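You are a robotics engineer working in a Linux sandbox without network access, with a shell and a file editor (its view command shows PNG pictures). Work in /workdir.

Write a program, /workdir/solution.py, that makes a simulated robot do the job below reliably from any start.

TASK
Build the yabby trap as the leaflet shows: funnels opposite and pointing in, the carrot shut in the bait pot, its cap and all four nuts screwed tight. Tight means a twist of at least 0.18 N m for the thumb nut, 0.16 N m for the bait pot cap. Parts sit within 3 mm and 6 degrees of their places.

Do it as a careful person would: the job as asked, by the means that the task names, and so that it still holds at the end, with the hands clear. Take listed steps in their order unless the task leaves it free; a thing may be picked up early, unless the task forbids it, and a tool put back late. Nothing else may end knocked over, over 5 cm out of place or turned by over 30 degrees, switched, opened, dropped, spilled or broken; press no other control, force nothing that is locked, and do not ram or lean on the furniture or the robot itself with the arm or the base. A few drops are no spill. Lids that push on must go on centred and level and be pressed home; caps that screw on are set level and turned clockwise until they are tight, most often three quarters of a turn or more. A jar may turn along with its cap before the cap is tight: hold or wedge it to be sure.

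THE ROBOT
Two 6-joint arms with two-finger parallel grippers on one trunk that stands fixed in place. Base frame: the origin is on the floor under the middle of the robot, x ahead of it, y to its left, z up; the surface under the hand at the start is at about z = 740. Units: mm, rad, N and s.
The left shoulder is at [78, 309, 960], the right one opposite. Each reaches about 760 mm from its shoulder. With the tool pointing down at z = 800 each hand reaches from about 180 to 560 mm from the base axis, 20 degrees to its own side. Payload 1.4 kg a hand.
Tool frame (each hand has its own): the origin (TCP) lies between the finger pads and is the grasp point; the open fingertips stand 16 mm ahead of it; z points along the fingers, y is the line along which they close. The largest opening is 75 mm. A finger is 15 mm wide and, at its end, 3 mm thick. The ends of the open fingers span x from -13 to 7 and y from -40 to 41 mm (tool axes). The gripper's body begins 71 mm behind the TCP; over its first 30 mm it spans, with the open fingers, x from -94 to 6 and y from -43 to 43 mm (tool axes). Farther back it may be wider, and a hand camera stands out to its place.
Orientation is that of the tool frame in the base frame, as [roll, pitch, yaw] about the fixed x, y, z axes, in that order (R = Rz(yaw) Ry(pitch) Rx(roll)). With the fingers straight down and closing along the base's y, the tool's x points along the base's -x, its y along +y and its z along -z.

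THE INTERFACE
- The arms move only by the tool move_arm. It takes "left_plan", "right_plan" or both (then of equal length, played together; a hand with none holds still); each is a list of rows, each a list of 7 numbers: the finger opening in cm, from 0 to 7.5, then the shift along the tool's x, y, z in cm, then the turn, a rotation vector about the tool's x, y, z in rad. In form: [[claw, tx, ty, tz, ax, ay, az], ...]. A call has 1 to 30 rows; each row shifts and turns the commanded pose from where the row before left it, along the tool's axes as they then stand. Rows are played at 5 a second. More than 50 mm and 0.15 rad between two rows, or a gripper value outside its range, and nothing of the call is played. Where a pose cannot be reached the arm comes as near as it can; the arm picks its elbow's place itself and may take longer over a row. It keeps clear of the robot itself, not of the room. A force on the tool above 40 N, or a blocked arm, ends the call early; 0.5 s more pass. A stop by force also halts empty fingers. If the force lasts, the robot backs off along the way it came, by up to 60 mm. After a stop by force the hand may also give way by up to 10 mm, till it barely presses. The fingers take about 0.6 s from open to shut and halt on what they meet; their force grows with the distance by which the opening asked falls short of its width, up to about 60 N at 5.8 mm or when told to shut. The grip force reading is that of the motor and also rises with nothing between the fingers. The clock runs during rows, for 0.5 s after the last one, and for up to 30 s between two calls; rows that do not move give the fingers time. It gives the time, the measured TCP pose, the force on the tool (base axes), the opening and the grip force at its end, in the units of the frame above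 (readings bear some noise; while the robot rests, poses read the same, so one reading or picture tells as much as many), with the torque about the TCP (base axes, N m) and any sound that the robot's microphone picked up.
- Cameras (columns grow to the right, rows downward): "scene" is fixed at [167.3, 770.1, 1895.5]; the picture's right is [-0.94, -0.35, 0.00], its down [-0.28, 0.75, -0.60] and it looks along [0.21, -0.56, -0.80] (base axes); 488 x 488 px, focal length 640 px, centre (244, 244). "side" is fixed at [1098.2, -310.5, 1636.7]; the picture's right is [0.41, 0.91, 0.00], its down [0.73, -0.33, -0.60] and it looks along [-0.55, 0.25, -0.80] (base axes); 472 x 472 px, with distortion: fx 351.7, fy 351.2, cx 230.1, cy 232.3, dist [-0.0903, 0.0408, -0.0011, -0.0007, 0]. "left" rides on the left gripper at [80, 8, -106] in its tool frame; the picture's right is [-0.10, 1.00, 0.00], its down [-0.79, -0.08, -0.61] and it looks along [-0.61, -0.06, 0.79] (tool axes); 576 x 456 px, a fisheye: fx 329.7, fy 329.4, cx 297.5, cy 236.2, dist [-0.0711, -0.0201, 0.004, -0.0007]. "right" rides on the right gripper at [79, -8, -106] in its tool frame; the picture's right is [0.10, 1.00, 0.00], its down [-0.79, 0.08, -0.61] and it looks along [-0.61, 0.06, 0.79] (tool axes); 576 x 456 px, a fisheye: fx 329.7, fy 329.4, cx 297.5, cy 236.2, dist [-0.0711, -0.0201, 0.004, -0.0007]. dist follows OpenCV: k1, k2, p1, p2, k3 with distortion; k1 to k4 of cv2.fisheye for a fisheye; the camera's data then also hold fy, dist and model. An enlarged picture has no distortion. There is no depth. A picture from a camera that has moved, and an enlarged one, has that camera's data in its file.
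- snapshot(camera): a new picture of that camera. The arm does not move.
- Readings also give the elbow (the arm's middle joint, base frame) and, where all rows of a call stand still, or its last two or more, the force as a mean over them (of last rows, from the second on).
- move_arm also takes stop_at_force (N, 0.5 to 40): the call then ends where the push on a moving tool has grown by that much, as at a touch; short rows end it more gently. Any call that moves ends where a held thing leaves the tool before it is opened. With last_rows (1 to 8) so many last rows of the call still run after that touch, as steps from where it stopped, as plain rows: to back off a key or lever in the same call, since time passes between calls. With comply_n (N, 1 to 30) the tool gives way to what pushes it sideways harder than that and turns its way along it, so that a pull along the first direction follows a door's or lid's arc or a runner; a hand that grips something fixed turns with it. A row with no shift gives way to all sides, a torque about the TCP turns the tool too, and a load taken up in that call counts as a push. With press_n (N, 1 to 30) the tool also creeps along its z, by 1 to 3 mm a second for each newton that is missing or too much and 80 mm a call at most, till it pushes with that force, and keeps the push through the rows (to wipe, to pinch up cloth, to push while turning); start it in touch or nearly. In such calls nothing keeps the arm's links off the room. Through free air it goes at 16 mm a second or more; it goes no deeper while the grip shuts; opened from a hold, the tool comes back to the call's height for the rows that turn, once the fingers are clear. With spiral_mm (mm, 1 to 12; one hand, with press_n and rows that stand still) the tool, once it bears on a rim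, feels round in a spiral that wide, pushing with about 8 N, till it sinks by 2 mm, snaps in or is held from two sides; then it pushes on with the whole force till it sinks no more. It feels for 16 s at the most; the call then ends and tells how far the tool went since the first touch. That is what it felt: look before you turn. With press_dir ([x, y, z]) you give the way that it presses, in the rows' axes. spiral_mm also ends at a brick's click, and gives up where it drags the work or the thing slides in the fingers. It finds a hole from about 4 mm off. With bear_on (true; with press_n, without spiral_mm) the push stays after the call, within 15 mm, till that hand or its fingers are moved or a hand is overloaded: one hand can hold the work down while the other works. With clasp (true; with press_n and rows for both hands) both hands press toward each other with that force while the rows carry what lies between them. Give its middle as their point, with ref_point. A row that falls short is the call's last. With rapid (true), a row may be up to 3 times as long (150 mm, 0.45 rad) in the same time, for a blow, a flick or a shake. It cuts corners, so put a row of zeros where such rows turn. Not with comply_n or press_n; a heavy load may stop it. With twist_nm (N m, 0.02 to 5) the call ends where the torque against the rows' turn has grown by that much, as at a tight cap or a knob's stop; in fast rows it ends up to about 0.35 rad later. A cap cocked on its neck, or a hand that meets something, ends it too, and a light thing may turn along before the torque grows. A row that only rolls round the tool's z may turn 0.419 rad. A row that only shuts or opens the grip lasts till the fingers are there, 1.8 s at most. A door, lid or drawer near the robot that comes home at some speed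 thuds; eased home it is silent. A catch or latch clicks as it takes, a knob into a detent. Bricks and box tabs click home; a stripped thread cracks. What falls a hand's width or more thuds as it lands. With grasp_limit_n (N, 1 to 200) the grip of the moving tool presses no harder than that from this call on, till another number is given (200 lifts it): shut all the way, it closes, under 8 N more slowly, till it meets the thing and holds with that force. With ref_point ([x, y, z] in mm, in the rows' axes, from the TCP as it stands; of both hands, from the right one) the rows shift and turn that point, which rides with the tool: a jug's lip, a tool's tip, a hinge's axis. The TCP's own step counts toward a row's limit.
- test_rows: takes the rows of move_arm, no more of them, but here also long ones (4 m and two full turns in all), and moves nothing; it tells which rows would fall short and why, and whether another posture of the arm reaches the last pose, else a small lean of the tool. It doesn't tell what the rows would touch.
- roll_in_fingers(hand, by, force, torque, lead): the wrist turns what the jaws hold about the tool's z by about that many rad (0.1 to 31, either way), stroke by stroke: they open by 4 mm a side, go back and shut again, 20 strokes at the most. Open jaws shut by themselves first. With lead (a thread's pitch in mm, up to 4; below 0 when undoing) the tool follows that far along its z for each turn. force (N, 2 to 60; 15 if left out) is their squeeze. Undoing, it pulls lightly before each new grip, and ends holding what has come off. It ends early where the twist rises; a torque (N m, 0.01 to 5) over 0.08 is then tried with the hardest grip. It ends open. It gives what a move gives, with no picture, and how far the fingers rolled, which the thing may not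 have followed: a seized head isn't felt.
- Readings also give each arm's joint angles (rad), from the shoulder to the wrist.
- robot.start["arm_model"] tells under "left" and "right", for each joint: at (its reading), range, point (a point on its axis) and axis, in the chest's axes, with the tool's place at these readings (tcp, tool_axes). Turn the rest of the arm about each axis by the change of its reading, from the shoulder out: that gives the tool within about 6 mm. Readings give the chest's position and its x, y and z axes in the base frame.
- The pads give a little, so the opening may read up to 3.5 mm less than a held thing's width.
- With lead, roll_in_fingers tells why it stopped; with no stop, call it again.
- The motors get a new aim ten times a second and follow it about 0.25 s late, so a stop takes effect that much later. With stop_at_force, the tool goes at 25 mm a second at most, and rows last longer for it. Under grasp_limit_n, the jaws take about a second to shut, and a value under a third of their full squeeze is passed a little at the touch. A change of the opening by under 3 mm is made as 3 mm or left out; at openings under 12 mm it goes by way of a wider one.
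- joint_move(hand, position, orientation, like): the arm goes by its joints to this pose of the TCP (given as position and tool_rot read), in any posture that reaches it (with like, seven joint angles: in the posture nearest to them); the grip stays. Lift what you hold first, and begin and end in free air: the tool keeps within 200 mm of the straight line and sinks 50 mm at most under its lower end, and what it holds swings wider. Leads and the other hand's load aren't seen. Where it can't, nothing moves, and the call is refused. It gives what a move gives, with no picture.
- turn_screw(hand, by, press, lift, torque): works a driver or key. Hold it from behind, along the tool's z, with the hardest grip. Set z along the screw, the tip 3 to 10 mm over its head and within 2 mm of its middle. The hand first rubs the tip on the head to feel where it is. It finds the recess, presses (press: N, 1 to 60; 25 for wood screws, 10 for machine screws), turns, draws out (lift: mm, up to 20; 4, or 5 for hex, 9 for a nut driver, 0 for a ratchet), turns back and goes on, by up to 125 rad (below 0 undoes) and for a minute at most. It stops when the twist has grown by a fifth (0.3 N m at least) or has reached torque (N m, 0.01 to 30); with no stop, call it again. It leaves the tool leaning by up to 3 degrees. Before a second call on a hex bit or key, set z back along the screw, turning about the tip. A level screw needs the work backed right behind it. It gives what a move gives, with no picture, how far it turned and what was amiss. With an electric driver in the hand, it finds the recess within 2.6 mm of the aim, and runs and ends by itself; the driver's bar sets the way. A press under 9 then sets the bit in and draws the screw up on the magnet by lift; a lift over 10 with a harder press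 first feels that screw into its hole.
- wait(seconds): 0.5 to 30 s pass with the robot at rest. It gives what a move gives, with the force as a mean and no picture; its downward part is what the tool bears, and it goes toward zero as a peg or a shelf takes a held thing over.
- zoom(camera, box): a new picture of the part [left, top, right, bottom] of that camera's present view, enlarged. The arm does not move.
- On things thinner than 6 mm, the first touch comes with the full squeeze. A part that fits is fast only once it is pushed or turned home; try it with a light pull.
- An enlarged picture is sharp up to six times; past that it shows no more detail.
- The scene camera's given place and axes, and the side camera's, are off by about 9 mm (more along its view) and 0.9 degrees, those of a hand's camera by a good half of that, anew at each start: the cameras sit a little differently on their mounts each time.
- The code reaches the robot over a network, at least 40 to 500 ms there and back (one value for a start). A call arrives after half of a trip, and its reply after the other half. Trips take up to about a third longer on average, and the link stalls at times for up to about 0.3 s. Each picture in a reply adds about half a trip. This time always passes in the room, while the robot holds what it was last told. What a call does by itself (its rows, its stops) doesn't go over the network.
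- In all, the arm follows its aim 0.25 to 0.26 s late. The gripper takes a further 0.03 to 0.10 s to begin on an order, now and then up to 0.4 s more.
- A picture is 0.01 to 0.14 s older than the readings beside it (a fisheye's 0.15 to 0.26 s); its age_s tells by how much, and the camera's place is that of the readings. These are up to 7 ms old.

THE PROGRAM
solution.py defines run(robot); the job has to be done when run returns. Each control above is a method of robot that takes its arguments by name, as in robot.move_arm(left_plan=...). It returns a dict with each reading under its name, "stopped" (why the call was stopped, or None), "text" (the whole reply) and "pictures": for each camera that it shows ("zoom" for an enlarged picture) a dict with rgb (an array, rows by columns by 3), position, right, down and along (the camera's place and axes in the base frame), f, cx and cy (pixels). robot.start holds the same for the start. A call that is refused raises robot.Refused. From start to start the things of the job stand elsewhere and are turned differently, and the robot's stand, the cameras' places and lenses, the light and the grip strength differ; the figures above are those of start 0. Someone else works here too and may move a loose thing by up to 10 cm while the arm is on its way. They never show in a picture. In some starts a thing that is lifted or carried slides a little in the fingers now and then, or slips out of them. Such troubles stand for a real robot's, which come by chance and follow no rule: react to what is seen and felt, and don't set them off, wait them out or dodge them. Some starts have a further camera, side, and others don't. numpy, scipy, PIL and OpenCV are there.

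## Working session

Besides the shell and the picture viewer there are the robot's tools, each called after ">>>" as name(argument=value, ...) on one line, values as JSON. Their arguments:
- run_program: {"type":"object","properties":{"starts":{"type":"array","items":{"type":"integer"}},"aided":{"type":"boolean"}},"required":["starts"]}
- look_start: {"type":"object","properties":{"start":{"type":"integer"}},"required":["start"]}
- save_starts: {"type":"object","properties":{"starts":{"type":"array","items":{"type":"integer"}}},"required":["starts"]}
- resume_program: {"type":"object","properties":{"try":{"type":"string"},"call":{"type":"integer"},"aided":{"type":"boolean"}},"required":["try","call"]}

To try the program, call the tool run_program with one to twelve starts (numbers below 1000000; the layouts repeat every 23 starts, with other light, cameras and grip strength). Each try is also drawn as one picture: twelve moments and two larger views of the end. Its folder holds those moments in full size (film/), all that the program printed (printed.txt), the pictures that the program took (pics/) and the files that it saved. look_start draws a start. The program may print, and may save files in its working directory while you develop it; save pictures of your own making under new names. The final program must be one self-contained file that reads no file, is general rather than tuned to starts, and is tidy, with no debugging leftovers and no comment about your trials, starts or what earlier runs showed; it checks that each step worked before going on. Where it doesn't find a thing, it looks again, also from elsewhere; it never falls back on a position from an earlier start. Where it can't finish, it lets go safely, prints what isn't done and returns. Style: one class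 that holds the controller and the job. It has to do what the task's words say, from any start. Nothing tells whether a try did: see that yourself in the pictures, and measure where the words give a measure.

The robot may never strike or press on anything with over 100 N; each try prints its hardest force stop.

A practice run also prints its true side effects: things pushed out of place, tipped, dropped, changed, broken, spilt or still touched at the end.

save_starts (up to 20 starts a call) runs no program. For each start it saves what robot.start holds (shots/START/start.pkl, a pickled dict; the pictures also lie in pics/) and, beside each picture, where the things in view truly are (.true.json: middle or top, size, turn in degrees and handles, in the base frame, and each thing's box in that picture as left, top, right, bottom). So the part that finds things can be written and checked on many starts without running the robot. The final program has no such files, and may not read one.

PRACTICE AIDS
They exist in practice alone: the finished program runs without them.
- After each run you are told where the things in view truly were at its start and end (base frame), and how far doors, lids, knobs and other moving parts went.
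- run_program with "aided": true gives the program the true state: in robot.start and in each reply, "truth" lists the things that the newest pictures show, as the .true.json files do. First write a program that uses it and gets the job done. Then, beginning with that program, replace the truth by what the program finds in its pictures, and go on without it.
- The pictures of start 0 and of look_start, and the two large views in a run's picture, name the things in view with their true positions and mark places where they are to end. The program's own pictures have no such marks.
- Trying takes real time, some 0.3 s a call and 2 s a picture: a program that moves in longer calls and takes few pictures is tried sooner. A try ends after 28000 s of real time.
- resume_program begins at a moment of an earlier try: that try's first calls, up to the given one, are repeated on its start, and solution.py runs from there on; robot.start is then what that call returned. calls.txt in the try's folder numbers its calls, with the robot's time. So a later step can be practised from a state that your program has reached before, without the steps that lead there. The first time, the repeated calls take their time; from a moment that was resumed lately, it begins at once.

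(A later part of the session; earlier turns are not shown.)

```bash
cd /workdir; ls; ls src tools; wc -l src/*.py tools/*.py; cat src/a_geometry.py
```

```text
pics
runs
shots
solution.py
src
start0
tools
v
src:
a_geometry.py
b_vision.py
c_core.py
d_handle.py

tools:
__pycache__
bf1.py
build.sh
bun.py
cal0.py
cal1.py
cal2.py
cal3.py
dev.py
edge0.py
env.py
exp.py
f1.py
f2.py
grid.py
kfit.py
kin.py
m1.py
mock0.py
mosaic.py
pr.sh
replay9.py
t1.py
t2.py
trap.py
v1.py
vf.py
   431 src/a_geometry.py
   207 src/b_vision.py
   376 src/c_core.py
   158 src/d_handle.py
    25 tools/bf1.py
    53 tools/bun.py
    52 tools/cal0.py
    40 tools/cal1.py
    26 tools/cal2.py
    26 tools/cal3.py
    97 tools/dev.py
    42 tools/edge0.py
    14 tools/env.py
    66 tools/exp.py
    12 tools/f1.py
    48 tools/f2.py
     8 tools/grid.py
    51 tools/kfit.py
    52 tools/kin.py
    18 tools/m1.py
    52 tools/mock0.py
    13 tools/mosaic.py
    26 tools/replay9.py
    10 tools/t1.py
    11 tools/t2.py
  1172 tools/trap.py
    14 tools/v1.py
     6 tools/vf.py
  3106 total
"""Builds the yabby trap with two soft arms and the cameras on their hands.

One Kalman filter holds the errors of both arms, the mounts of the cameras and the place of
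every part; it is fed by fitting edge models of the parts to pictures.  The base is drawn into
the reach of both arms.  Each part is then picked, measured in the hand, felt into its seat and
checked in a picture.  Lengths are in mm, angles in rad, forces in N.
"""
import itertools
import math
from types import SimpleNamespace

import cv2
import numpy as np
from scipy.sparse.csgraph import dijkstra

PI = math.pi
TABLE = 740.0


# ------------------------------------------------------------------ rigid motions

def spin(axis, angle):
    """Pose(s) turned about the x (0), y (1) or z (2) axis."""
    angle = np.asarray(angle, float)
    pose = np.tile(np.eye(4), angle.shape + (1, 1))
    i, j = (axis + 1) % 3, (axis + 2) % 3
    pose[..., i, i] = pose[..., j, j] = np.cos(angle)
    pose[..., j, i] = np.sin(angle)
    pose[..., i, j] = -np.sin(angle)
    return pose


def shift(x=0.0, y=0.0, z=0.0):
    """Pose(s) shifted along the axes."""
    x, y, z = np.broadcast_arrays(x, y, z)
    pose = np.tile(np.eye(4), x.shape + (1, 1))
    pose[..., 0, 3], pose[..., 1, 3], pose[..., 2, 3] = x, y, z
    return pose


def inverse(pose):
    return np.linalg.inv(pose)


def motion(vector):
    """The pose of a rotation vector and a shift."""
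    pose = shift(*vector[3:])
    pose[:3, :3] = cv2.Rodrigues(np.array(vector[:3], float))[0]
    return pose


def twist(pose):
    """The rotation vector and the shift of a pose."""
    turn = pose[:3, :3]
    axis = np.array([turn[2, 1] - turn[1, 2], turn[0, 2] - turn[2, 0], turn[1, 0] - turn[0, 1]]) / 2
    sine = np.linalg.norm(axis)
    angle = math.atan2(sine, (np.trace(turn) - 1) / 2)
    axis = axis * angle / max(sine, 1e-12) if angle < 3 else cv2.Rodrigues(turn)[0].ravel()
    return np.r_[axis, pose[:3, 3]]


def adjoint(pose):
    """Carries a twist from a body's own axes into those that its pose is given in."""
    turn = pose[:3, :3]
    return np.block([[turn, np.zeros((3, 3))], [np.cross(pose[:3, 3], turn.T).T, turn]])


def carry(pose, points):
    """Points given in a body's axes, in the axes that its pose(s) is given in."""
    return np.asarray(points, float) @ np.swapaxes(pose[..., :3, :3], -1, -2) + pose[..., None, :3, 3]


def heading(pose):
    return math.atan2(pose[1, 0], pose[0, 0])


def wrap(angle, period=2 * PI):
    return (angle + period / 2) % period - period / 2


def length(vectors):
    return np.sqrt((np.asarray(vectors) ** 2).sum(-1))


def on_table(x, y, yaw=0.0):
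    return shift(x, y, TABLE) @ spin(2, yaw)


def between(start, goal, steps):
    """Poses on the straight way to a goal."""
    turn, way = twist(inverse(start) @ goal)[:3], goal[:3, 3] - start[:3, 3]
    return np.array([shift(*(way * part)) @ start @ motion(np.r_[turn * part, 0, 0, 0])
                     for part in np.arange(1, steps + 1) / steps])


# ------------------------------------------------------------------ the arms

SIDE = {"left": 1, "right": -1}
OTHER = {"left": "right", "right": "left"}
DOWN = spin(1, PI)
UPPER_ARM, FOREARM, FOREARM_BEND = 264.0, math.hypot(245, 60), math.atan2(60, 245)
FLANGE_TO_TOOL = np.array([44.0, 0.0, 166.3])
LOWEST = np.array([-2.583, -1.536, FOREARM_BEND + 0.15, -1.536, 0.035, -2.059])
HIGHEST = np.array([3.019, 2.059, 3.054, 1.536, 3.107, 2.059])
STIFFNESS = np.array([80.0, 80.0, 80.0, 10.0, 10.0, 10.0]) * 1000
FRICTION_LAG = np.array([5.0, 10.5, 5.0, 5.0, 6.0, 5.5]) / 1000
LEVERS = np.array([450, 450, 350, 220, 170, 110])
PLAY = 0.0011
# Typical values and spreads of a joint's offset, play, flex by torque, and backlash by way and by load.
JOINT_ERRORS = np.array([[0] * 6, [0] * 6, [0, 0.7, 1, 6, 3, 0], [-2.3, -0.5, -0.3, 0, -0.7, -0.4],
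                         [0, 0, 0, 1, 0.7, 0]]) / 1000
JOINT_SPREADS = np.array([[16] * 6, [PLAY * 1000] * 6, [0.01, 0.7, 1, 4, 4, 0.01], [1.2] + [0.5] * 5,
                          [0.01, 0.01, 0.01, 1, 1, 0.01]]) / 1000
LINK_WEIGHTS = ((1, (0, 0, 130), 15.0), (2, (-50, 0, 120), 10.0), (3, (0, 0, 40), 4.5),
                (4, (0, 0, 20), 4.0), (5, (0, 0, 70), 7.5))


def links(hand, joints):
    """Poses of the six links and of the tool."""
    side, q = SIDE[hand], np.moveaxis(np.asarray(joints, float), -1, 0)
    steps = (shift(60, 300 * side, 960) @ spin(2, -side * q[0]), shift(20) @ spin(1, q[1]),
             shift(z=UPPER_ARM) @ spin(1, q[2]), shift(-60, 0, 245) @ spin(1, q[3]),
             shift(z=74) @ spin(0, side * (PI / 2 - q[4])), spin(2, -side * q[5]), shift(*FLANGE_TO_TOOL))
    return list(itertools.accumulate(steps, np.matmul))


def solve(hand, tool):
    """Joint angles for tool pose(s), and how far they stay inside their limits."""
    side, turn = SIDE[hand], tool[..., :3, :3]
    wrist = tool[..., :3, 3] - turn @ FLANGE_TO_TOOL - [60, 300 * side, 960]
    bearing = np.arctan2(wrist[..., 1], wrist[..., 0])
    local = spin(2, -bearing)[..., :3, :3] @ turn
    pitch = wrap(np.arctan2(local[..., 0, 2], local[..., 2, 2]) - 2.5) + 2.5
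    lean = -np.arcsin(np.clip(local[..., 1, 2], -1, 1))
    rest = (spin(0, -lean) @ spin(1, -pitch))[..., :3, :3] @ local
    roll = np.arctan2(rest[..., 1, 0], rest[..., 0, 0])
    out = length(wrist[..., :2]) - 20 - 74 * np.sin(pitch)
    up = wrist[..., 2] - 74 * np.cos(pitch)
    cosine = (out ** 2 + up ** 2 - UPPER_ARM ** 2 - FOREARM ** 2) / (2 * UPPER_ARM * FOREARM)
    bend = np.arccos(np.clip(cosine, -1, 1))
    shoulder = np.arctan2(out, up) - np.arctan2(FOREARM * np.sin(bend), UPPER_ARM + FOREARM * np.cos(bend))
    elbow = bend + FOREARM_BEND
    joints = np.stack([-side * bearing, shoulder, elbow, pitch - shoulder - elbow,
                       PI / 2 - side * lean, -side * roll], -1)
    return joints, np.minimum(joints - LOWEST, HIGHEST - joints).min(-1)


def joint_twists(hand, frames):
    """Column by column, the twist that each joint gives to the tool, in the room's axes."""
    side = SIDE[hand]
    axes = np.stack([sign * frame[..., :3, k] for frame, k, sign in
                     zip(frames, (2, 1, 1, 1, 0, 2), (-side, 1, 1, 1, -side, -side))], -1)
    points = np.stack([frame[..., :3, 3] for frame in frames[:6]], -1)
    return np.concatenate([axes, np.cross(points, axes, axis=-2)], -2)


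def point_rates(twists, point):
    """How a point moves with each of the twists (3 rows)."""
    return np.cross(twists[..., :3, :], point[..., None], axis=-2) + twists[..., 3:, :]


def own_weight(hand, frames):
    """The torque of the arm's weight on each joint, in N m."""
    twists, torque = joint_twists(hand, frames), 0.0
    for link, centre, weight in LINK_WEIGHTS:
        rising = point_rates(twists, carry(frames[link], [centre])[..., 0, :])[..., 2, :]
        torque = torque - weight * rising * (np.arange(6) <= link)
    return torque / 1000


def chain(start, end, radius, spacing=None):
    """Balls (x, y, z, radius) along a line."""
    count = int(length(np.subtract(end, start)) / (spacing or radius)) + 2
    return np.c_[np.linspace(start, end, count), np.full(count, radius)]


FINGER_Z = np.array([14.9, 5.0, -12.0, -25.0, -40.0, -52.0, -62.0])
FINGER_THICKNESS = np.array([1.75, 3.44, 6.34, 11.63, 17.79, 22.43, 22.71])


def finger_balls():
    """Balls that fill the finger on the tool's +y side when the hand is shut."""
    rows = []
    for z, radius, back in ((12.5, 2.2, -8), (8, 2.5, -13), (3, 2.9, -18), (-3, 3.3, -24), (-10, 4, -31),
                            (-18, 5.5, -40), (-28, 8, -53), (-40, 11, -76), (-54, 13, -104)):
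        rows.append(chain((8 - radius, radius - 0.6, z), (back + radius, radius - 0.6, z), radius, 2.4 * radius))
    return np.vstack(rows)


FINGER = finger_balls()
PALM = np.vstack([chain((x, -38, -86), (x, 38, -86), 17, 26) for x in (-10, -33, -56, -79)]
                 + [chain((-44, 0, -115), (-44, 0, -190), 34)])
CAMERA = np.vstack([chain((x, 0, z), (x, 16, z), 8, 17) for x, z in ((88, -108), (95, -117), (86, -124))]
                   + [chain((76, 8, -120), (-10, 0, -133), 8, 16)])
ARM = ((1, chain((0, 0, 60), (0, 0, 264), 48)), (2, chain((-45, 0, 0), (-60, 0, 245), 46)),
       (3, np.array([[-45.0, 0, 74, 42], [0, 0, 74, 40]])))


def hand_balls(hand, gap):
    """Balls that fill a hand, in the tool's axes; the camera's come last."""
    finger = FINGER + [0, gap / 2, 0, 0]
    return np.vstack([finger, finger * [1, -1, 1, 1], PALM, CAMERA * [1, SIDE[hand], 1, 1]])


def rough_hand_balls(hand, gap):
    """A few large balls that hold a hand."""
    return np.array([[0, 0, 4, gap / 2 + 14], [-15, 0, -25, gap / 2 + 24], [-25, 0, -72, gap / 2 + 38],
                     [-75, 0, -72, gap / 2 + 38], [-44, 0, -140, 42], [-44, 0, -190, 40],
                     [88, 8 * SIDE[hand], -116, 22], [50, 0, -125, 20], [15, 0, -130, 20]])


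def carry_balls(pose, balls):
    centres = carry(pose, balls[..., :3])
    return np.concatenate([centres, np.broadcast_to(balls[..., 3:], centres.shape[:-1] + (1,))], -1)


def arm_balls(hand, joints, tool_balls):
    frames = links(hand, joints)
    return np.concatenate([carry_balls(frames[link], balls) for link, balls in ARM + ((6, tool_balls),)], -2)


# ------------------------------------------------------------------ shapes of the parts

SLABS = np.array([[1, 0, 0], [0, 1, 0], [0, 0, 1], [0.7071, 0.7071, 0], [0.7071, -0.7071, 0]])
ROD_SPAN, ROD_TOP, POST_HEIGHT, WALL_LENGTH, WALL_HEIGHT = 112.0, 142.0, 112.0, 210.0, 105.0
POT_TOP, SOCKET_FLOOR, RIM_THICKNESS, GRIP_HEIGHT = 46.2, 10.0, 6.0, 40.0
QUARTERS = spin(2, np.arange(4) * PI / 2)
CORNERS = QUARTERS @ shift(ROD_SPAN, ROD_SPAN)


def block(low, high, pose=np.eye(4)):
    """A solid: its pose, and its half widths across the five SLABS."""
    half = np.subtract(high, low) / 2
    return pose @ shift(*np.add(low, half)), np.r_[half, [(half[0] + half[1]) * 0.7071] * 2]


def drum(radius, bottom, top, pose=np.eye(4)):
    return pose @ shift(z=(bottom + top) / 2), np.array([radius, radius, (top - bottom) / 2, radius, radius])


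def circle(radius, count=24):
    angles = np.arange(count) * 2 * PI / count
    return np.c_[np.cos(angles), np.sin(angles)] * radius * (1 + (PI / count) ** 2 / 3)


def rectangle(half_x, half_y=None):
    return np.array([[1, 1], [-1, 1], [-1, -1], [1, -1]]) * [half_x, half_y or half_x]


def prism(outline, bottom, top, pose=np.eye(4), creases="", parts="tbv"):
    """Edges of a prism whose outline has the material on its left.

    An edge is five rows: its two ends, the normals of its two faces, and whether it also shows
    between two lit faces.  The letters name the top, the bottom and the upright edges.
    """
    edges, count = [], len(outline)
    along = np.roll(outline, -1, 0) - outline
    normals = np.c_[along[:, 1], -along[:, 0], np.zeros(count)] / length(along)[:, None]
    for i in range(count):
        here, there = outline[i], outline[(i + 1) % count]
        for part, start, end, face in (("t", (*here, top), (*there, top), (0, 0, 1)),
                                       ("b", (*here, bottom), (*there, bottom), (0, 0, -1)),
                                       ("v", (*here, bottom), (*here, top), normals[i - 1])):
            hollow = part == "v" and np.cross(normals[i - 1], normals[i])[2] < 0
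            if part in parts and not hollow:
                edges.append([*carry(pose, [start, end]), pose[:3, :3] @ normals[i], pose[:3, :3] @ face,
                              [part in creases] * 3])
    return edges


def shape(edges, solids, colour=None, weight=0.0):
    """The model of a part: edges to see it by, solids to keep clear of, and balls to carry it as."""
    balls = []
    for pose, half in solids:
        radius = min(max(half[:3].min(), 7.0), 14.0)
        axes = [np.linspace(-span, span, int(span / radius + 1.9)) for span in np.maximum(half[:3] - radius, 0)]
        centres = carry(pose, list(itertools.product(*axes)))
        balls.append(np.c_[centres, np.full(len(centres), radius)])
    return SimpleNamespace(edges=np.array(edges, float), solids=solids, colour=colour, weight=weight,
                           balls=np.vstack(balls) if balls else np.zeros((0, 4)))


def base_shape():
    edges = (prism(rectangle(127), 0, 16, creases="t") + prism(rectangle(100)[::-1], 6, 16, creases="t", parts="t")
             + prism(circle(21.6), 22, POT_TOP, parts="tv")
             + prism(circle(17.6)[::-1], 6, POT_TOP, creases="t", parts="t"))
    solids = [drum(21.6, 0, POT_TOP), block((-100, -100, 0), (100, 100, 6))]
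    for quarter, corner in zip(QUARTERS, CORNERS):
        edges += prism(circle(3, 12), 22, ROD_TOP - 1, corner, parts="v")
        edges += prism(circle(2, 8), 0, ROD_TOP, corner, creases="t", parts="t")
        solids += [block((100, -127, 0), (127, 127, 16), quarter), drum(3, 16, ROD_TOP, corner)]
    return shape(edges, solids)


def post_shape():
    face = [(11, -2.5, 0), (6, -2.5, 0), (6, 2.5, 0), (11, 2.5, 0), (11, 11, 0)]
    outline = carry(QUARTERS, face).reshape(-1, 3)[:, :2]
    edges = (prism(outline, 0, POST_HEIGHT, creases="tb")
             + prism(rectangle(3.5)[::-1], 0, POST_HEIGHT, creases="tb", parts="tb"))
    return shape(edges, [block((-11, -11, 0), (11, 11, POST_HEIGHT))], weight=1.0)


def wall_shape(funnel):
    solids = [block((-WALL_LENGTH / 2, -2, 0), (WALL_LENGTH / 2, 2, WALL_HEIGHT))]
    if funnel:
        solids.append(drum(35, 0, 20, shift(z=WALL_HEIGHT / 2) @ spin(0, -PI / 2)))
    return shape(prism(rectangle(WALL_LENGTH / 2, 1.75), 0, WALL_HEIGHT), solids, "green", 0.5)


def rim_shape():
    along_x = shift(z=GRIP_HEIGHT) @ spin(1, PI / 2)
    edges = prism(rectangle(125), 0, RIM_THICKNESS) + prism(rectangle(99)[::-1], 0, RIM_THICKNESS)
    solids = [drum(9, -30, 30, along_x), drum(2.5, -112, 112, along_x)]
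    for quarter in QUARTERS:
        solids.append(block((99, -125, 0), (125, 125, RIM_THICKNESS), quarter))
    solids += [drum(2.5, RIM_THICKNESS, GRIP_HEIGHT, shift(x)) for x in (-112, 112)]
    return shape(edges, solids, "black", 2.0)


def lathe(profile, pose=np.eye(4), count=36):
    """Outline edges of a convex body turned from (radius, height) pairs that rise."""
    profile = np.array([(0, profile[0][1]), *profile, (0, profile[-1][1])], float)
    slope = np.diff(profile, axis=0)
    normals = np.c_[slope[:, 1], np.zeros(len(slope)), -slope[:, 0]] / length(slope)[:, None]
    corners = np.c_[profile[:, 0] * (1 + (PI / count) ** 2 / 3), np.zeros(len(profile)), profile[:, 1]]
    edges, none = [], np.zeros(3)
    for k in range(count):
        before, here, middle, there = pose @ spin(2, (k + np.array([-0.5, 0, 0.5, 1])) * 2 * PI / count)
        points, faces = carry(here, corners), normals @ middle[:3, :3].T
        for i in range(1, len(profile) - 1):
            edges.append([points[i], carry(there, corners)[i], faces[i - 1], faces[i], none])
            if i < len(profile) - 2:
                edges.append([points[i], points[i + 1], before[:3, :3] @ normals[i], faces[i], none])
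    return edges


def round_shape(profile, colour, weight):
    radius, height = np.max(profile, 0)
    return shape(lathe(profile), [drum(radius, 0, height)], colour, weight)


def fingers_shape(gap):
    """The outlines of the two fingers as the hand's own camera sees them."""
    edges = []
    for side in (-1, 1):
        outer = np.c_[7.87 + (16 - FINGER_Z) * 0.011, gap / 2 + FINGER_THICKNESS, FINGER_Z]
        inner = np.array([[-50, gap / 2 + 1.94, -33.2], [-5.36, gap / 2 - 0.81, 14.9], [7.87, gap / 2 - 0.81, 14.9]])
        for line, outward in ((outer, side), (inner, -side)):
            line = line * [1, side, 1]
            edges += [[start, end, (-1, outward * 0.01, 1), (1, 0, -1), (1, 1, 1)] for start, end in zip(line, line[1:])]
    return shape(edges, [])


SHAPES = {"base": base_shape(), "post": post_shape(), "mesh wall": wall_shape(False),
          "funnel wall": wall_shape(True), "rim": rim_shape(), "nut": round_shape(((13.1, 2.4), (13.1, 12.4)), "brass", 0.4),
          "cap": round_shape(((25.9, 0), (25.9, 22.7), (24.2, 24.4)), "orange", 0.2),
          "carrot": round_shape(((13.0, 0), (14.6, 9.4), (14.5, 47.5), (13.6, 48.6)), "orange", 0.3),
          "fingers": fingers_shape(75)}
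PAD = np.array([[1.0, 0.0, 9.0]])
BACK_OFF = 60.0


def grasps(points, yaws, tilts, best_tilt, leans=(0.0,)):
    """Tool poses in a part's axes that put the pads on one of the points (x, z, cost), and their costs."""
    rows = np.array([(*point, yaw, tilt, lean) for point in points for yaw in yaws for tilt in tilts for lean in leans])
    x, z, cost, yaw, tilt, lean = rows.T
    poses = spin(2, yaw) @ shift(x, 0, z) @ spin(0, lean) @ spin(1, -tilt) @ DOWN @ shift(*-PAD[0])
    return poses, cost + 2 * (tilt - best_tilt) ** 2 + 2 * lean ** 2


def hold(grasp_set, width, opening, lift, squeeze=200, leading=((0, 0, 0),)):
    """How a kind of part is held."""
    return SimpleNamespace(grasps=grasp_set, width=width, opening=opening, lift=lift, squeeze=squeeze,
                           leading=np.array(leading, float), swing=0.7 / length(leading).max() if len(leading) > 1 else 0)


ALL_ROUND = np.arange(24) * PI / 12
TILTS = np.radians([0, 10, 20, 30, 37, 44, 50])
WALL_HOLD = hold(grasps([(x, WALL_HEIGHT - 9, abs(x) / 80) for x in (0, -25, 25, -50)], (0, PI), TILTS[:6], 0.35),
                 3, 26, 45, leading=[(x * WALL_LENGTH / 2, 0, 0) for x in (-1, 1)])
HOLDS = {"nut": hold(grasps([(0, 9.5, 0)], ALL_ROUND, TILTS, 0), 25, 48, 35),
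         "cap": hold(grasps([(0, 17, 0)], ALL_ROUND, TILTS, 0), 51, 75, 35),
         "carrot": hold(grasps([(0, 46, 0)], ALL_ROUND, TILTS, 0), 29, 54, 35, 20),
         "post": hold(grasps([(0, 80, 0), (0, 95, 0.2), (0, 105, 0.5)], ALL_ROUND[::6], np.r_[TILTS, 0.98, 1.08], 0.45),
                      22, 48, 30),
         "mesh wall": WALL_HOLD, "funnel wall": WALL_HOLD,
         "rim": hold(grasps([(x, GRIP_HEIGHT, abs(x) / 60) for x in (0, -18)], (0, PI), TILTS[:6], 0.2,
                            np.radians(np.arange(-50, 51, 10))), 18, 44, 30, leading=CORNERS[:, :3, 3])}
SHELF = (block((-70, -440, 770), (160, 440, 862)), drum(45, 860, 1900))


def room_between(solids, balls, far=45.0):
    """The least room, up to a far limit, between the solids and the balls (last two axes)."""
    flat = balls.reshape(-1, 4)
    room = np.full(len(flat), far)
    for pose, half in solids:
        extent = np.abs(pose[:3, :3]) @ half[:3] + far
        near = np.flatnonzero(flat[:, 2] - flat[:, 3] < pose[2, 3] + extent[2])
        for axis in (1, 0):
            near = near[np.abs(flat[near, axis] - pose[axis, 3]) - flat[near, 3] < extent[axis]]
        if len(near):
            beyond = np.abs((flat[near, :3] - pose[:3, 3]) @ (pose[:3, :3] @ SLABS.T)) - half
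            distance = np.maximum(length(np.maximum(beyond[:, :3], 0)), beyond.max(1))
            room[near] = np.minimum(room[near], distance - flat[near, 3])
    return room.reshape(balls.shape[:-1]).min(-1)


def room_to_balls(others, balls):
    """The least room between two sets of balls; the second may have further leading axes."""
    square = ((balls[..., :3] ** 2).sum(-1)[..., None] - 2 * balls[..., :3] @ others[:, :3].T
              + (others[:, :3] ** 2).sum(-1))
    return (np.sqrt(np.maximum(square, 0)) - others[:, 3] - balls[..., 3:]).min((-1, -2))


def hidden(points, solids, balls):
    """Which points (camera axes) lie behind the solids or the balls."""
    distance = length(points)
    rays = points / distance[:, None]
    depth = rays @ balls[:, :3].T
    aside = length(balls[:, :3]) ** 2 - depth ** 2
    covered = ((aside < balls[:, 3] ** 2) & (depth > 0) & (depth < distance[:, None] + balls[:, 3] / 2)).any(1)
    for pose, half in solids:
        normals = pose[:3, :3] @ SLABS.T
        inner = half - 0.4
        if half[3] == half[0]:
            inner = inner * [0.92, 0.92, 1, 0.92, 0.92]
        rate, middle = rays @ normals + 1e-9, pose[:3, 3] @ normals
        first, second = (middle - inner) / rate, (middle + inner) / rate
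        enter, leave = np.minimum(first, second).max(1), np.maximum(first, second).min(1)
        covered |= (enter < leave) & (leave > 0) & (enter < distance)
    return covered
```

```bash
cd /workdir; cat src/b_vision.py
```

```text
# ------------------------------------------------------------------ pictures

def camera_pose(picture):
    pose = shift(*picture["position"])
    left, _, right = np.linalg.svd(np.array([picture["right"], picture["down"], picture["along"]]).T)
    pose[:3, :3] = left @ right
    return pose


def project(picture, points):
    """Pixels (column, row) of points given in the camera's axes."""
    aside = length(points[..., :2]) + 1e-9
    angle = np.arctan2(aside, points[..., 2])
    terms = picture.get("dist")
    if picture.get("model") == "fisheye":
        angle = np.minimum(angle, 1.5)
        radius = angle * np.polyval([*terms[::-1], 1], angle ** 2)
    else:
        radius = np.tan(np.minimum(angle, 1.45))
        if terms is not None:
            square = np.minimum(radius ** 2, 1.2)
            radius = radius * (1 + terms[0] * square + terms[1] * square ** 2)
    focal = [picture["f"], picture.get("fy", picture["f"])]
    return points[..., :2] * (radius / aside)[..., None] * focal + [picture["cx"] - 0.5, picture["cy"] - 0.5]


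def in_picture(picture, points, border=3):
    rows, columns = picture["rgb"].shape[:2]
    pixels = project(picture, points)
    inside = (pixels > border).all(-1) & (pixels < [columns - 1 - border, rows - 1 - border]).all(-1)
    return inside & (points[..., 2] > 0.48 * length(points))


def ramp(values, low, high):
    return np.clip((values - low) / (high - low), 0, 1)


def likeness(rgb, colour):
    """From 0 to 1, how much each pixel has the colour."""
    red, green, blue = np.moveaxis(rgb.astype(np.float32) + 6, -1, 0)
    if colour == "green":
        return ramp((green - red) / (green + red), -0.04, 0.22)
    if colour == "orange":
        return ramp((red - green) / (red + green), 0.08, 0.32)
    if colour == "brass":
        return ramp((green - blue) / (green + blue), 0.14, 0.42)
    return ramp(-np.maximum(np.maximum(red, green), blue), -170, -70)


def features(picture, colour):
    """The channels in which a part's edges are sought."""
    cache = picture.setdefault("features", {})
    if colour not in cache:
        rgb = picture["rgb"].astype(np.float32)
        if colour:
            cache[colour] = (likeness(rgb, colour) * 100)[..., None]
        else:
            red, green, blue = np.moveaxis(rgb, -1, 0)
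            cache[colour] = np.dstack([rgb.mean(2), red - blue, green - (red + blue) / 2])
    return cache[colour]


def edge_points(picture, model, pose, scenery, spacing=7.0):
    """Points on the edges of a part (own axes) that show at this pose (camera axes).

    Returned with the edges' directions and a direction that leads out of the part.
    """
    eye = inverse(pose)[:3, 3]
    start, end, first, second, crease = np.moveaxis(model.edges, 1, 0)
    sight = eye - (start + end) / 2
    lit_first, lit_second = (first * sight).sum(1) > 0, (second * sight).sum(1) > 0
    shown = (lit_first != lit_second) | (lit_first & (crease[:, 0] > 0))
    start, end, outward = start[shown], end[shown], (first + second)[shown]
    span = length(np.diff(project(picture, carry(pose, np.stack([start, end], 1))), axis=1))[:, 0]
    total = np.r_[0, np.cumsum(np.minimum(span, 2500) / spacing)]
    marks = np.arange(0.5, total[-1], 1.0)
    edge = np.searchsorted(total, marks) - 1
    part = (marks - total[edge]) / np.diff(total)[edge]
    along = (end - start)[edge]
    points = start[edge] + along * part[:, None]
    keep = in_picture(picture, carry(pose, points), 5)
    solids = scenery.solids + [(pose @ solid, half) for solid, half in model.solids]
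    keep[keep] = ~hidden(carry(pose, points[keep]), solids, scenery.balls)
    return points[keep], (along / length(along)[:, None])[keep], outward[edge][keep]


def edge_pixels(picture, pose, sample):
    """For edge points: pixels, outward normals, rates by a twist of the part, and pixels per mm."""
    points, along, outward = sample
    pixels = project(picture, carry(pose, points))
    by_point = np.stack([project(picture, carry(pose, points + step)) - pixels for step in np.eye(3) * 0.01], -1) * 100
    tangent = np.einsum("nij,nj->ni", by_point, along)
    normals = tangent[:, ::-1] * [1, -1] / (length(tangent)[:, None] + 1e-9)
    normals *= np.where(np.einsum("ni,nij,nj->n", normals, by_point, outward) < 0, -1, 1)[:, None]
    rates = np.concatenate([np.cross(points[:, None], by_point), by_point], -1)
    return pixels, normals, rates, length(np.einsum("ni,nij->nj", normals, by_point))


def edge_strength(change):
    """From the change of the channels along an outward normal (last axis)."""
    return np.maximum(-change[..., 0], 0) if change.shape[-1] == 1 else length(change)


def nearest_edges(channels, pixels, normals, reach):
    """How far along its normal each point has a likely edge, and that edge's clearness."""
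    steps = np.arange(-reach - 2, reach + 3)
    grid = (pixels[:, None, None] + steps[:, None, None] * normals[:, None, None]
            + np.arange(-2, 3)[:, None] * (normals[:, ::-1] * [1, -1])[:, None, None]).astype(np.float32)
    grid = grid.reshape(len(pixels), -1, 2)
    values = cv2.remap(channels, grid[..., 0], grid[..., 1], cv2.INTER_LINEAR, borderMode=cv2.BORDER_REPLICATE)
    values = values.reshape(len(pixels), len(steps), 5, -1).mean(2)
    strength = edge_strength(values[:, 2:] - values[:, :-2]) / 2
    before, middle, after = strength[:, :-2], strength[:, 1:-1], strength[:, 2:]
    merit = ((middle >= before) & (middle > after) & (middle > 2.5)) * np.minimum(middle, 25) ** 0.7
    merit = merit * np.exp(-2 * (steps[2:-2] / reach) ** 2)
    best = np.arange(len(pixels)), merit.argmax(1)
    bend = np.minimum(before[best] - 2 * middle[best] + after[best], -1e-6)
    offset = best[1] - reach + np.clip((before[best] - after[best]) / bend / 2, -0.5, 0.5)
    return offset, (merit[best] > 0) * np.minimum(middle[best] / 10, 1)


def likely_twists(channels, pixels, normals, rates, spread, count):
    """Searches the spread of a part's pose; gives the best twists and the search's grain in pixels."""
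    root = np.linalg.cholesky(spread)
    across = np.einsum("ni,nij->nj", normals, rates) @ root
    sizes = np.linalg.svd(across, compute_uv=False) / math.sqrt(len(pixels))
    grain = 1.5
    while np.prod(np.maximum(1, 3 * sizes / grain)) > 5000:
        grain *= 1.2
    if sizes[0] < 1.0:
        return [np.zeros(6)], grain
    small = cv2.GaussianBlur(channels, (0, 0), max(0.3 * grain, 0.7))
    small = cv2.resize(small, None, fx=1.4 / grain, fy=1.4 / grain, interpolation=cv2.INTER_AREA)
    small = small.reshape(small.shape[:2] + (-1,))
    down, right = np.gradient(small, axis=(0, 1))
    angles = np.arange(16) * PI / 8
    maps = []
    for angle in angles:
        facing = edge_strength(right * math.cos(angle) + down * math.sin(angle))
        sideways = length(down * math.cos(angle) - right * math.sin(angle))
        clear = np.maximum(facing - sideways, 0)
        maps.append(np.pad(cv2.GaussianBlur(clear / (clear + 8), (0, 0), 0.8), 1))
    maps = np.array(maps)
    chosen = np.arange(len(pixels))[::len(pixels) // 120 + 1]
    bins = np.round(np.arctan2(normals[chosen, 1], normals[chosen, 0]) * 8 / PI).astype(int) % 16
    moves = (rates[chosen] @ root * 1.4 / grain).reshape(-1, 6).T.astype(np.float32)
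    origin = ((pixels[chosen] + 0.5) * 1.4 / grain + 1).astype(np.float32)

    def merit(draws):
        cells = (origin + (draws.astype(np.float32) @ moves).reshape(len(draws), -1, 2)).astype(np.int32)
        found = maps[bins, cells[..., 1].clip(0, maps.shape[1] - 1), cells[..., 0].clip(0, maps.shape[2] - 1)]
        return found.mean(1) * np.exp(-0.008 * (draws ** 2).sum(1))

    axes = np.linalg.svd(across, full_matrices=False)[2]
    random = np.random.default_rng(0)
    widths = 1.4 * (sizes > 0.3 * grain)
    draws = random.normal(size=(int(np.prod(np.maximum(1, 3 * sizes / grain)) * 4) + 200, 6)) * widths @ axes
    scores, best = merit(draws), []
    while len(best) < count and scores.max() > 0.6 * (best[0][1] if best else 0):
        top = draws[scores.argmax()]
        near = top + random.normal(size=(150, 6)) * np.minimum(widths, 0.5 * grain / (sizes + 1e-9)) @ axes
        near = np.vstack([top, near])
        best.append((near[merit(near).argmax()], scores.max()))
        scores[length((draws - top) @ axes.T * sizes) < 2.5 * grain] = -1
    return [root @ draw for draw, _ in best], grain


def refine(picture, model, expected, spread, pose, scenery, grain):
    """Draws a pose onto the picture's edges."""
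    channels, prior = features(picture, model.colour), np.linalg.inv(spread)
    reaches = [int(reach) for reach in grain * 2.5 * 0.62 ** np.arange(8) if reach > 4] + [4, 3, 3]
    for round_, reach in enumerate(reaches):
        if round_ in (0, len(reaches) - 3):
            sample = edge_points(picture, model, pose, scenery)
            if len(sample[0]) < 8:
                return None
        pixels, normals, rates, scale = edge_pixels(picture, pose, sample)
        offset, clearness = nearest_edges(channels, pixels, normals, reach)
        across = np.einsum("ni,nij->nj", normals, rates)
        noise = np.hypot(max(0.18 * reach, 0.5), 0.12 * scale)
        away, step = twist(inverse(expected) @ pose), np.zeros(6)
        for soft in (3.0, 1.5, 1.5):
            miss = (offset - across @ step) / noise
            weight = clearness / noise ** 2 / (1 + (miss / soft) ** 2) ** 2 * min(1, (60 / len(miss)) ** 0.5)
            information = across.T @ (weight[:, None] * across)
            step = np.linalg.solve(information + prior, across.T @ (weight * offset) - prior @ away)
        seen = pose @ motion(np.linalg.solve(information + prior * 1e-3, across.T @ (weight * offset)
                                             + prior @ step * 1e-3))
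        pose = pose @ motion(step)
    agrees = clearness * np.exp(-((offset - across @ step) / noise) ** 2 / 4)
    away = twist(inverse(expected) @ pose)
    return SimpleNamespace(pose=pose, seen=seen, information=information, match=agrees.mean(), points=len(agrees),
                           surprise=math.sqrt(away @ prior @ away), pixels=pixels, agrees=agrees)


def fit_edges(picture, model, expected, spread, scenery):
    """The pose (camera axes) near the expected one at which a part's edges best match the picture."""
    sample = edge_points(picture, model, expected, scenery)
    if len(sample[0]) < 8:
        return None
    pixels, normals, rates, _ = edge_pixels(picture, expected, sample)
    twists, grain = likely_twists(features(picture, model.colour), pixels, normals, rates, spread, 4)
    fits = [refine(picture, model, expected, spread, expected @ motion(guess), scenery, grain) for guess in twists]
    return max(filter(None, fits), default=None,
               key=lambda fit: fit.match * min(1, fit.points / len(pixels)) ** 0.5 - 0.006 * fit.surprise ** 2)
```

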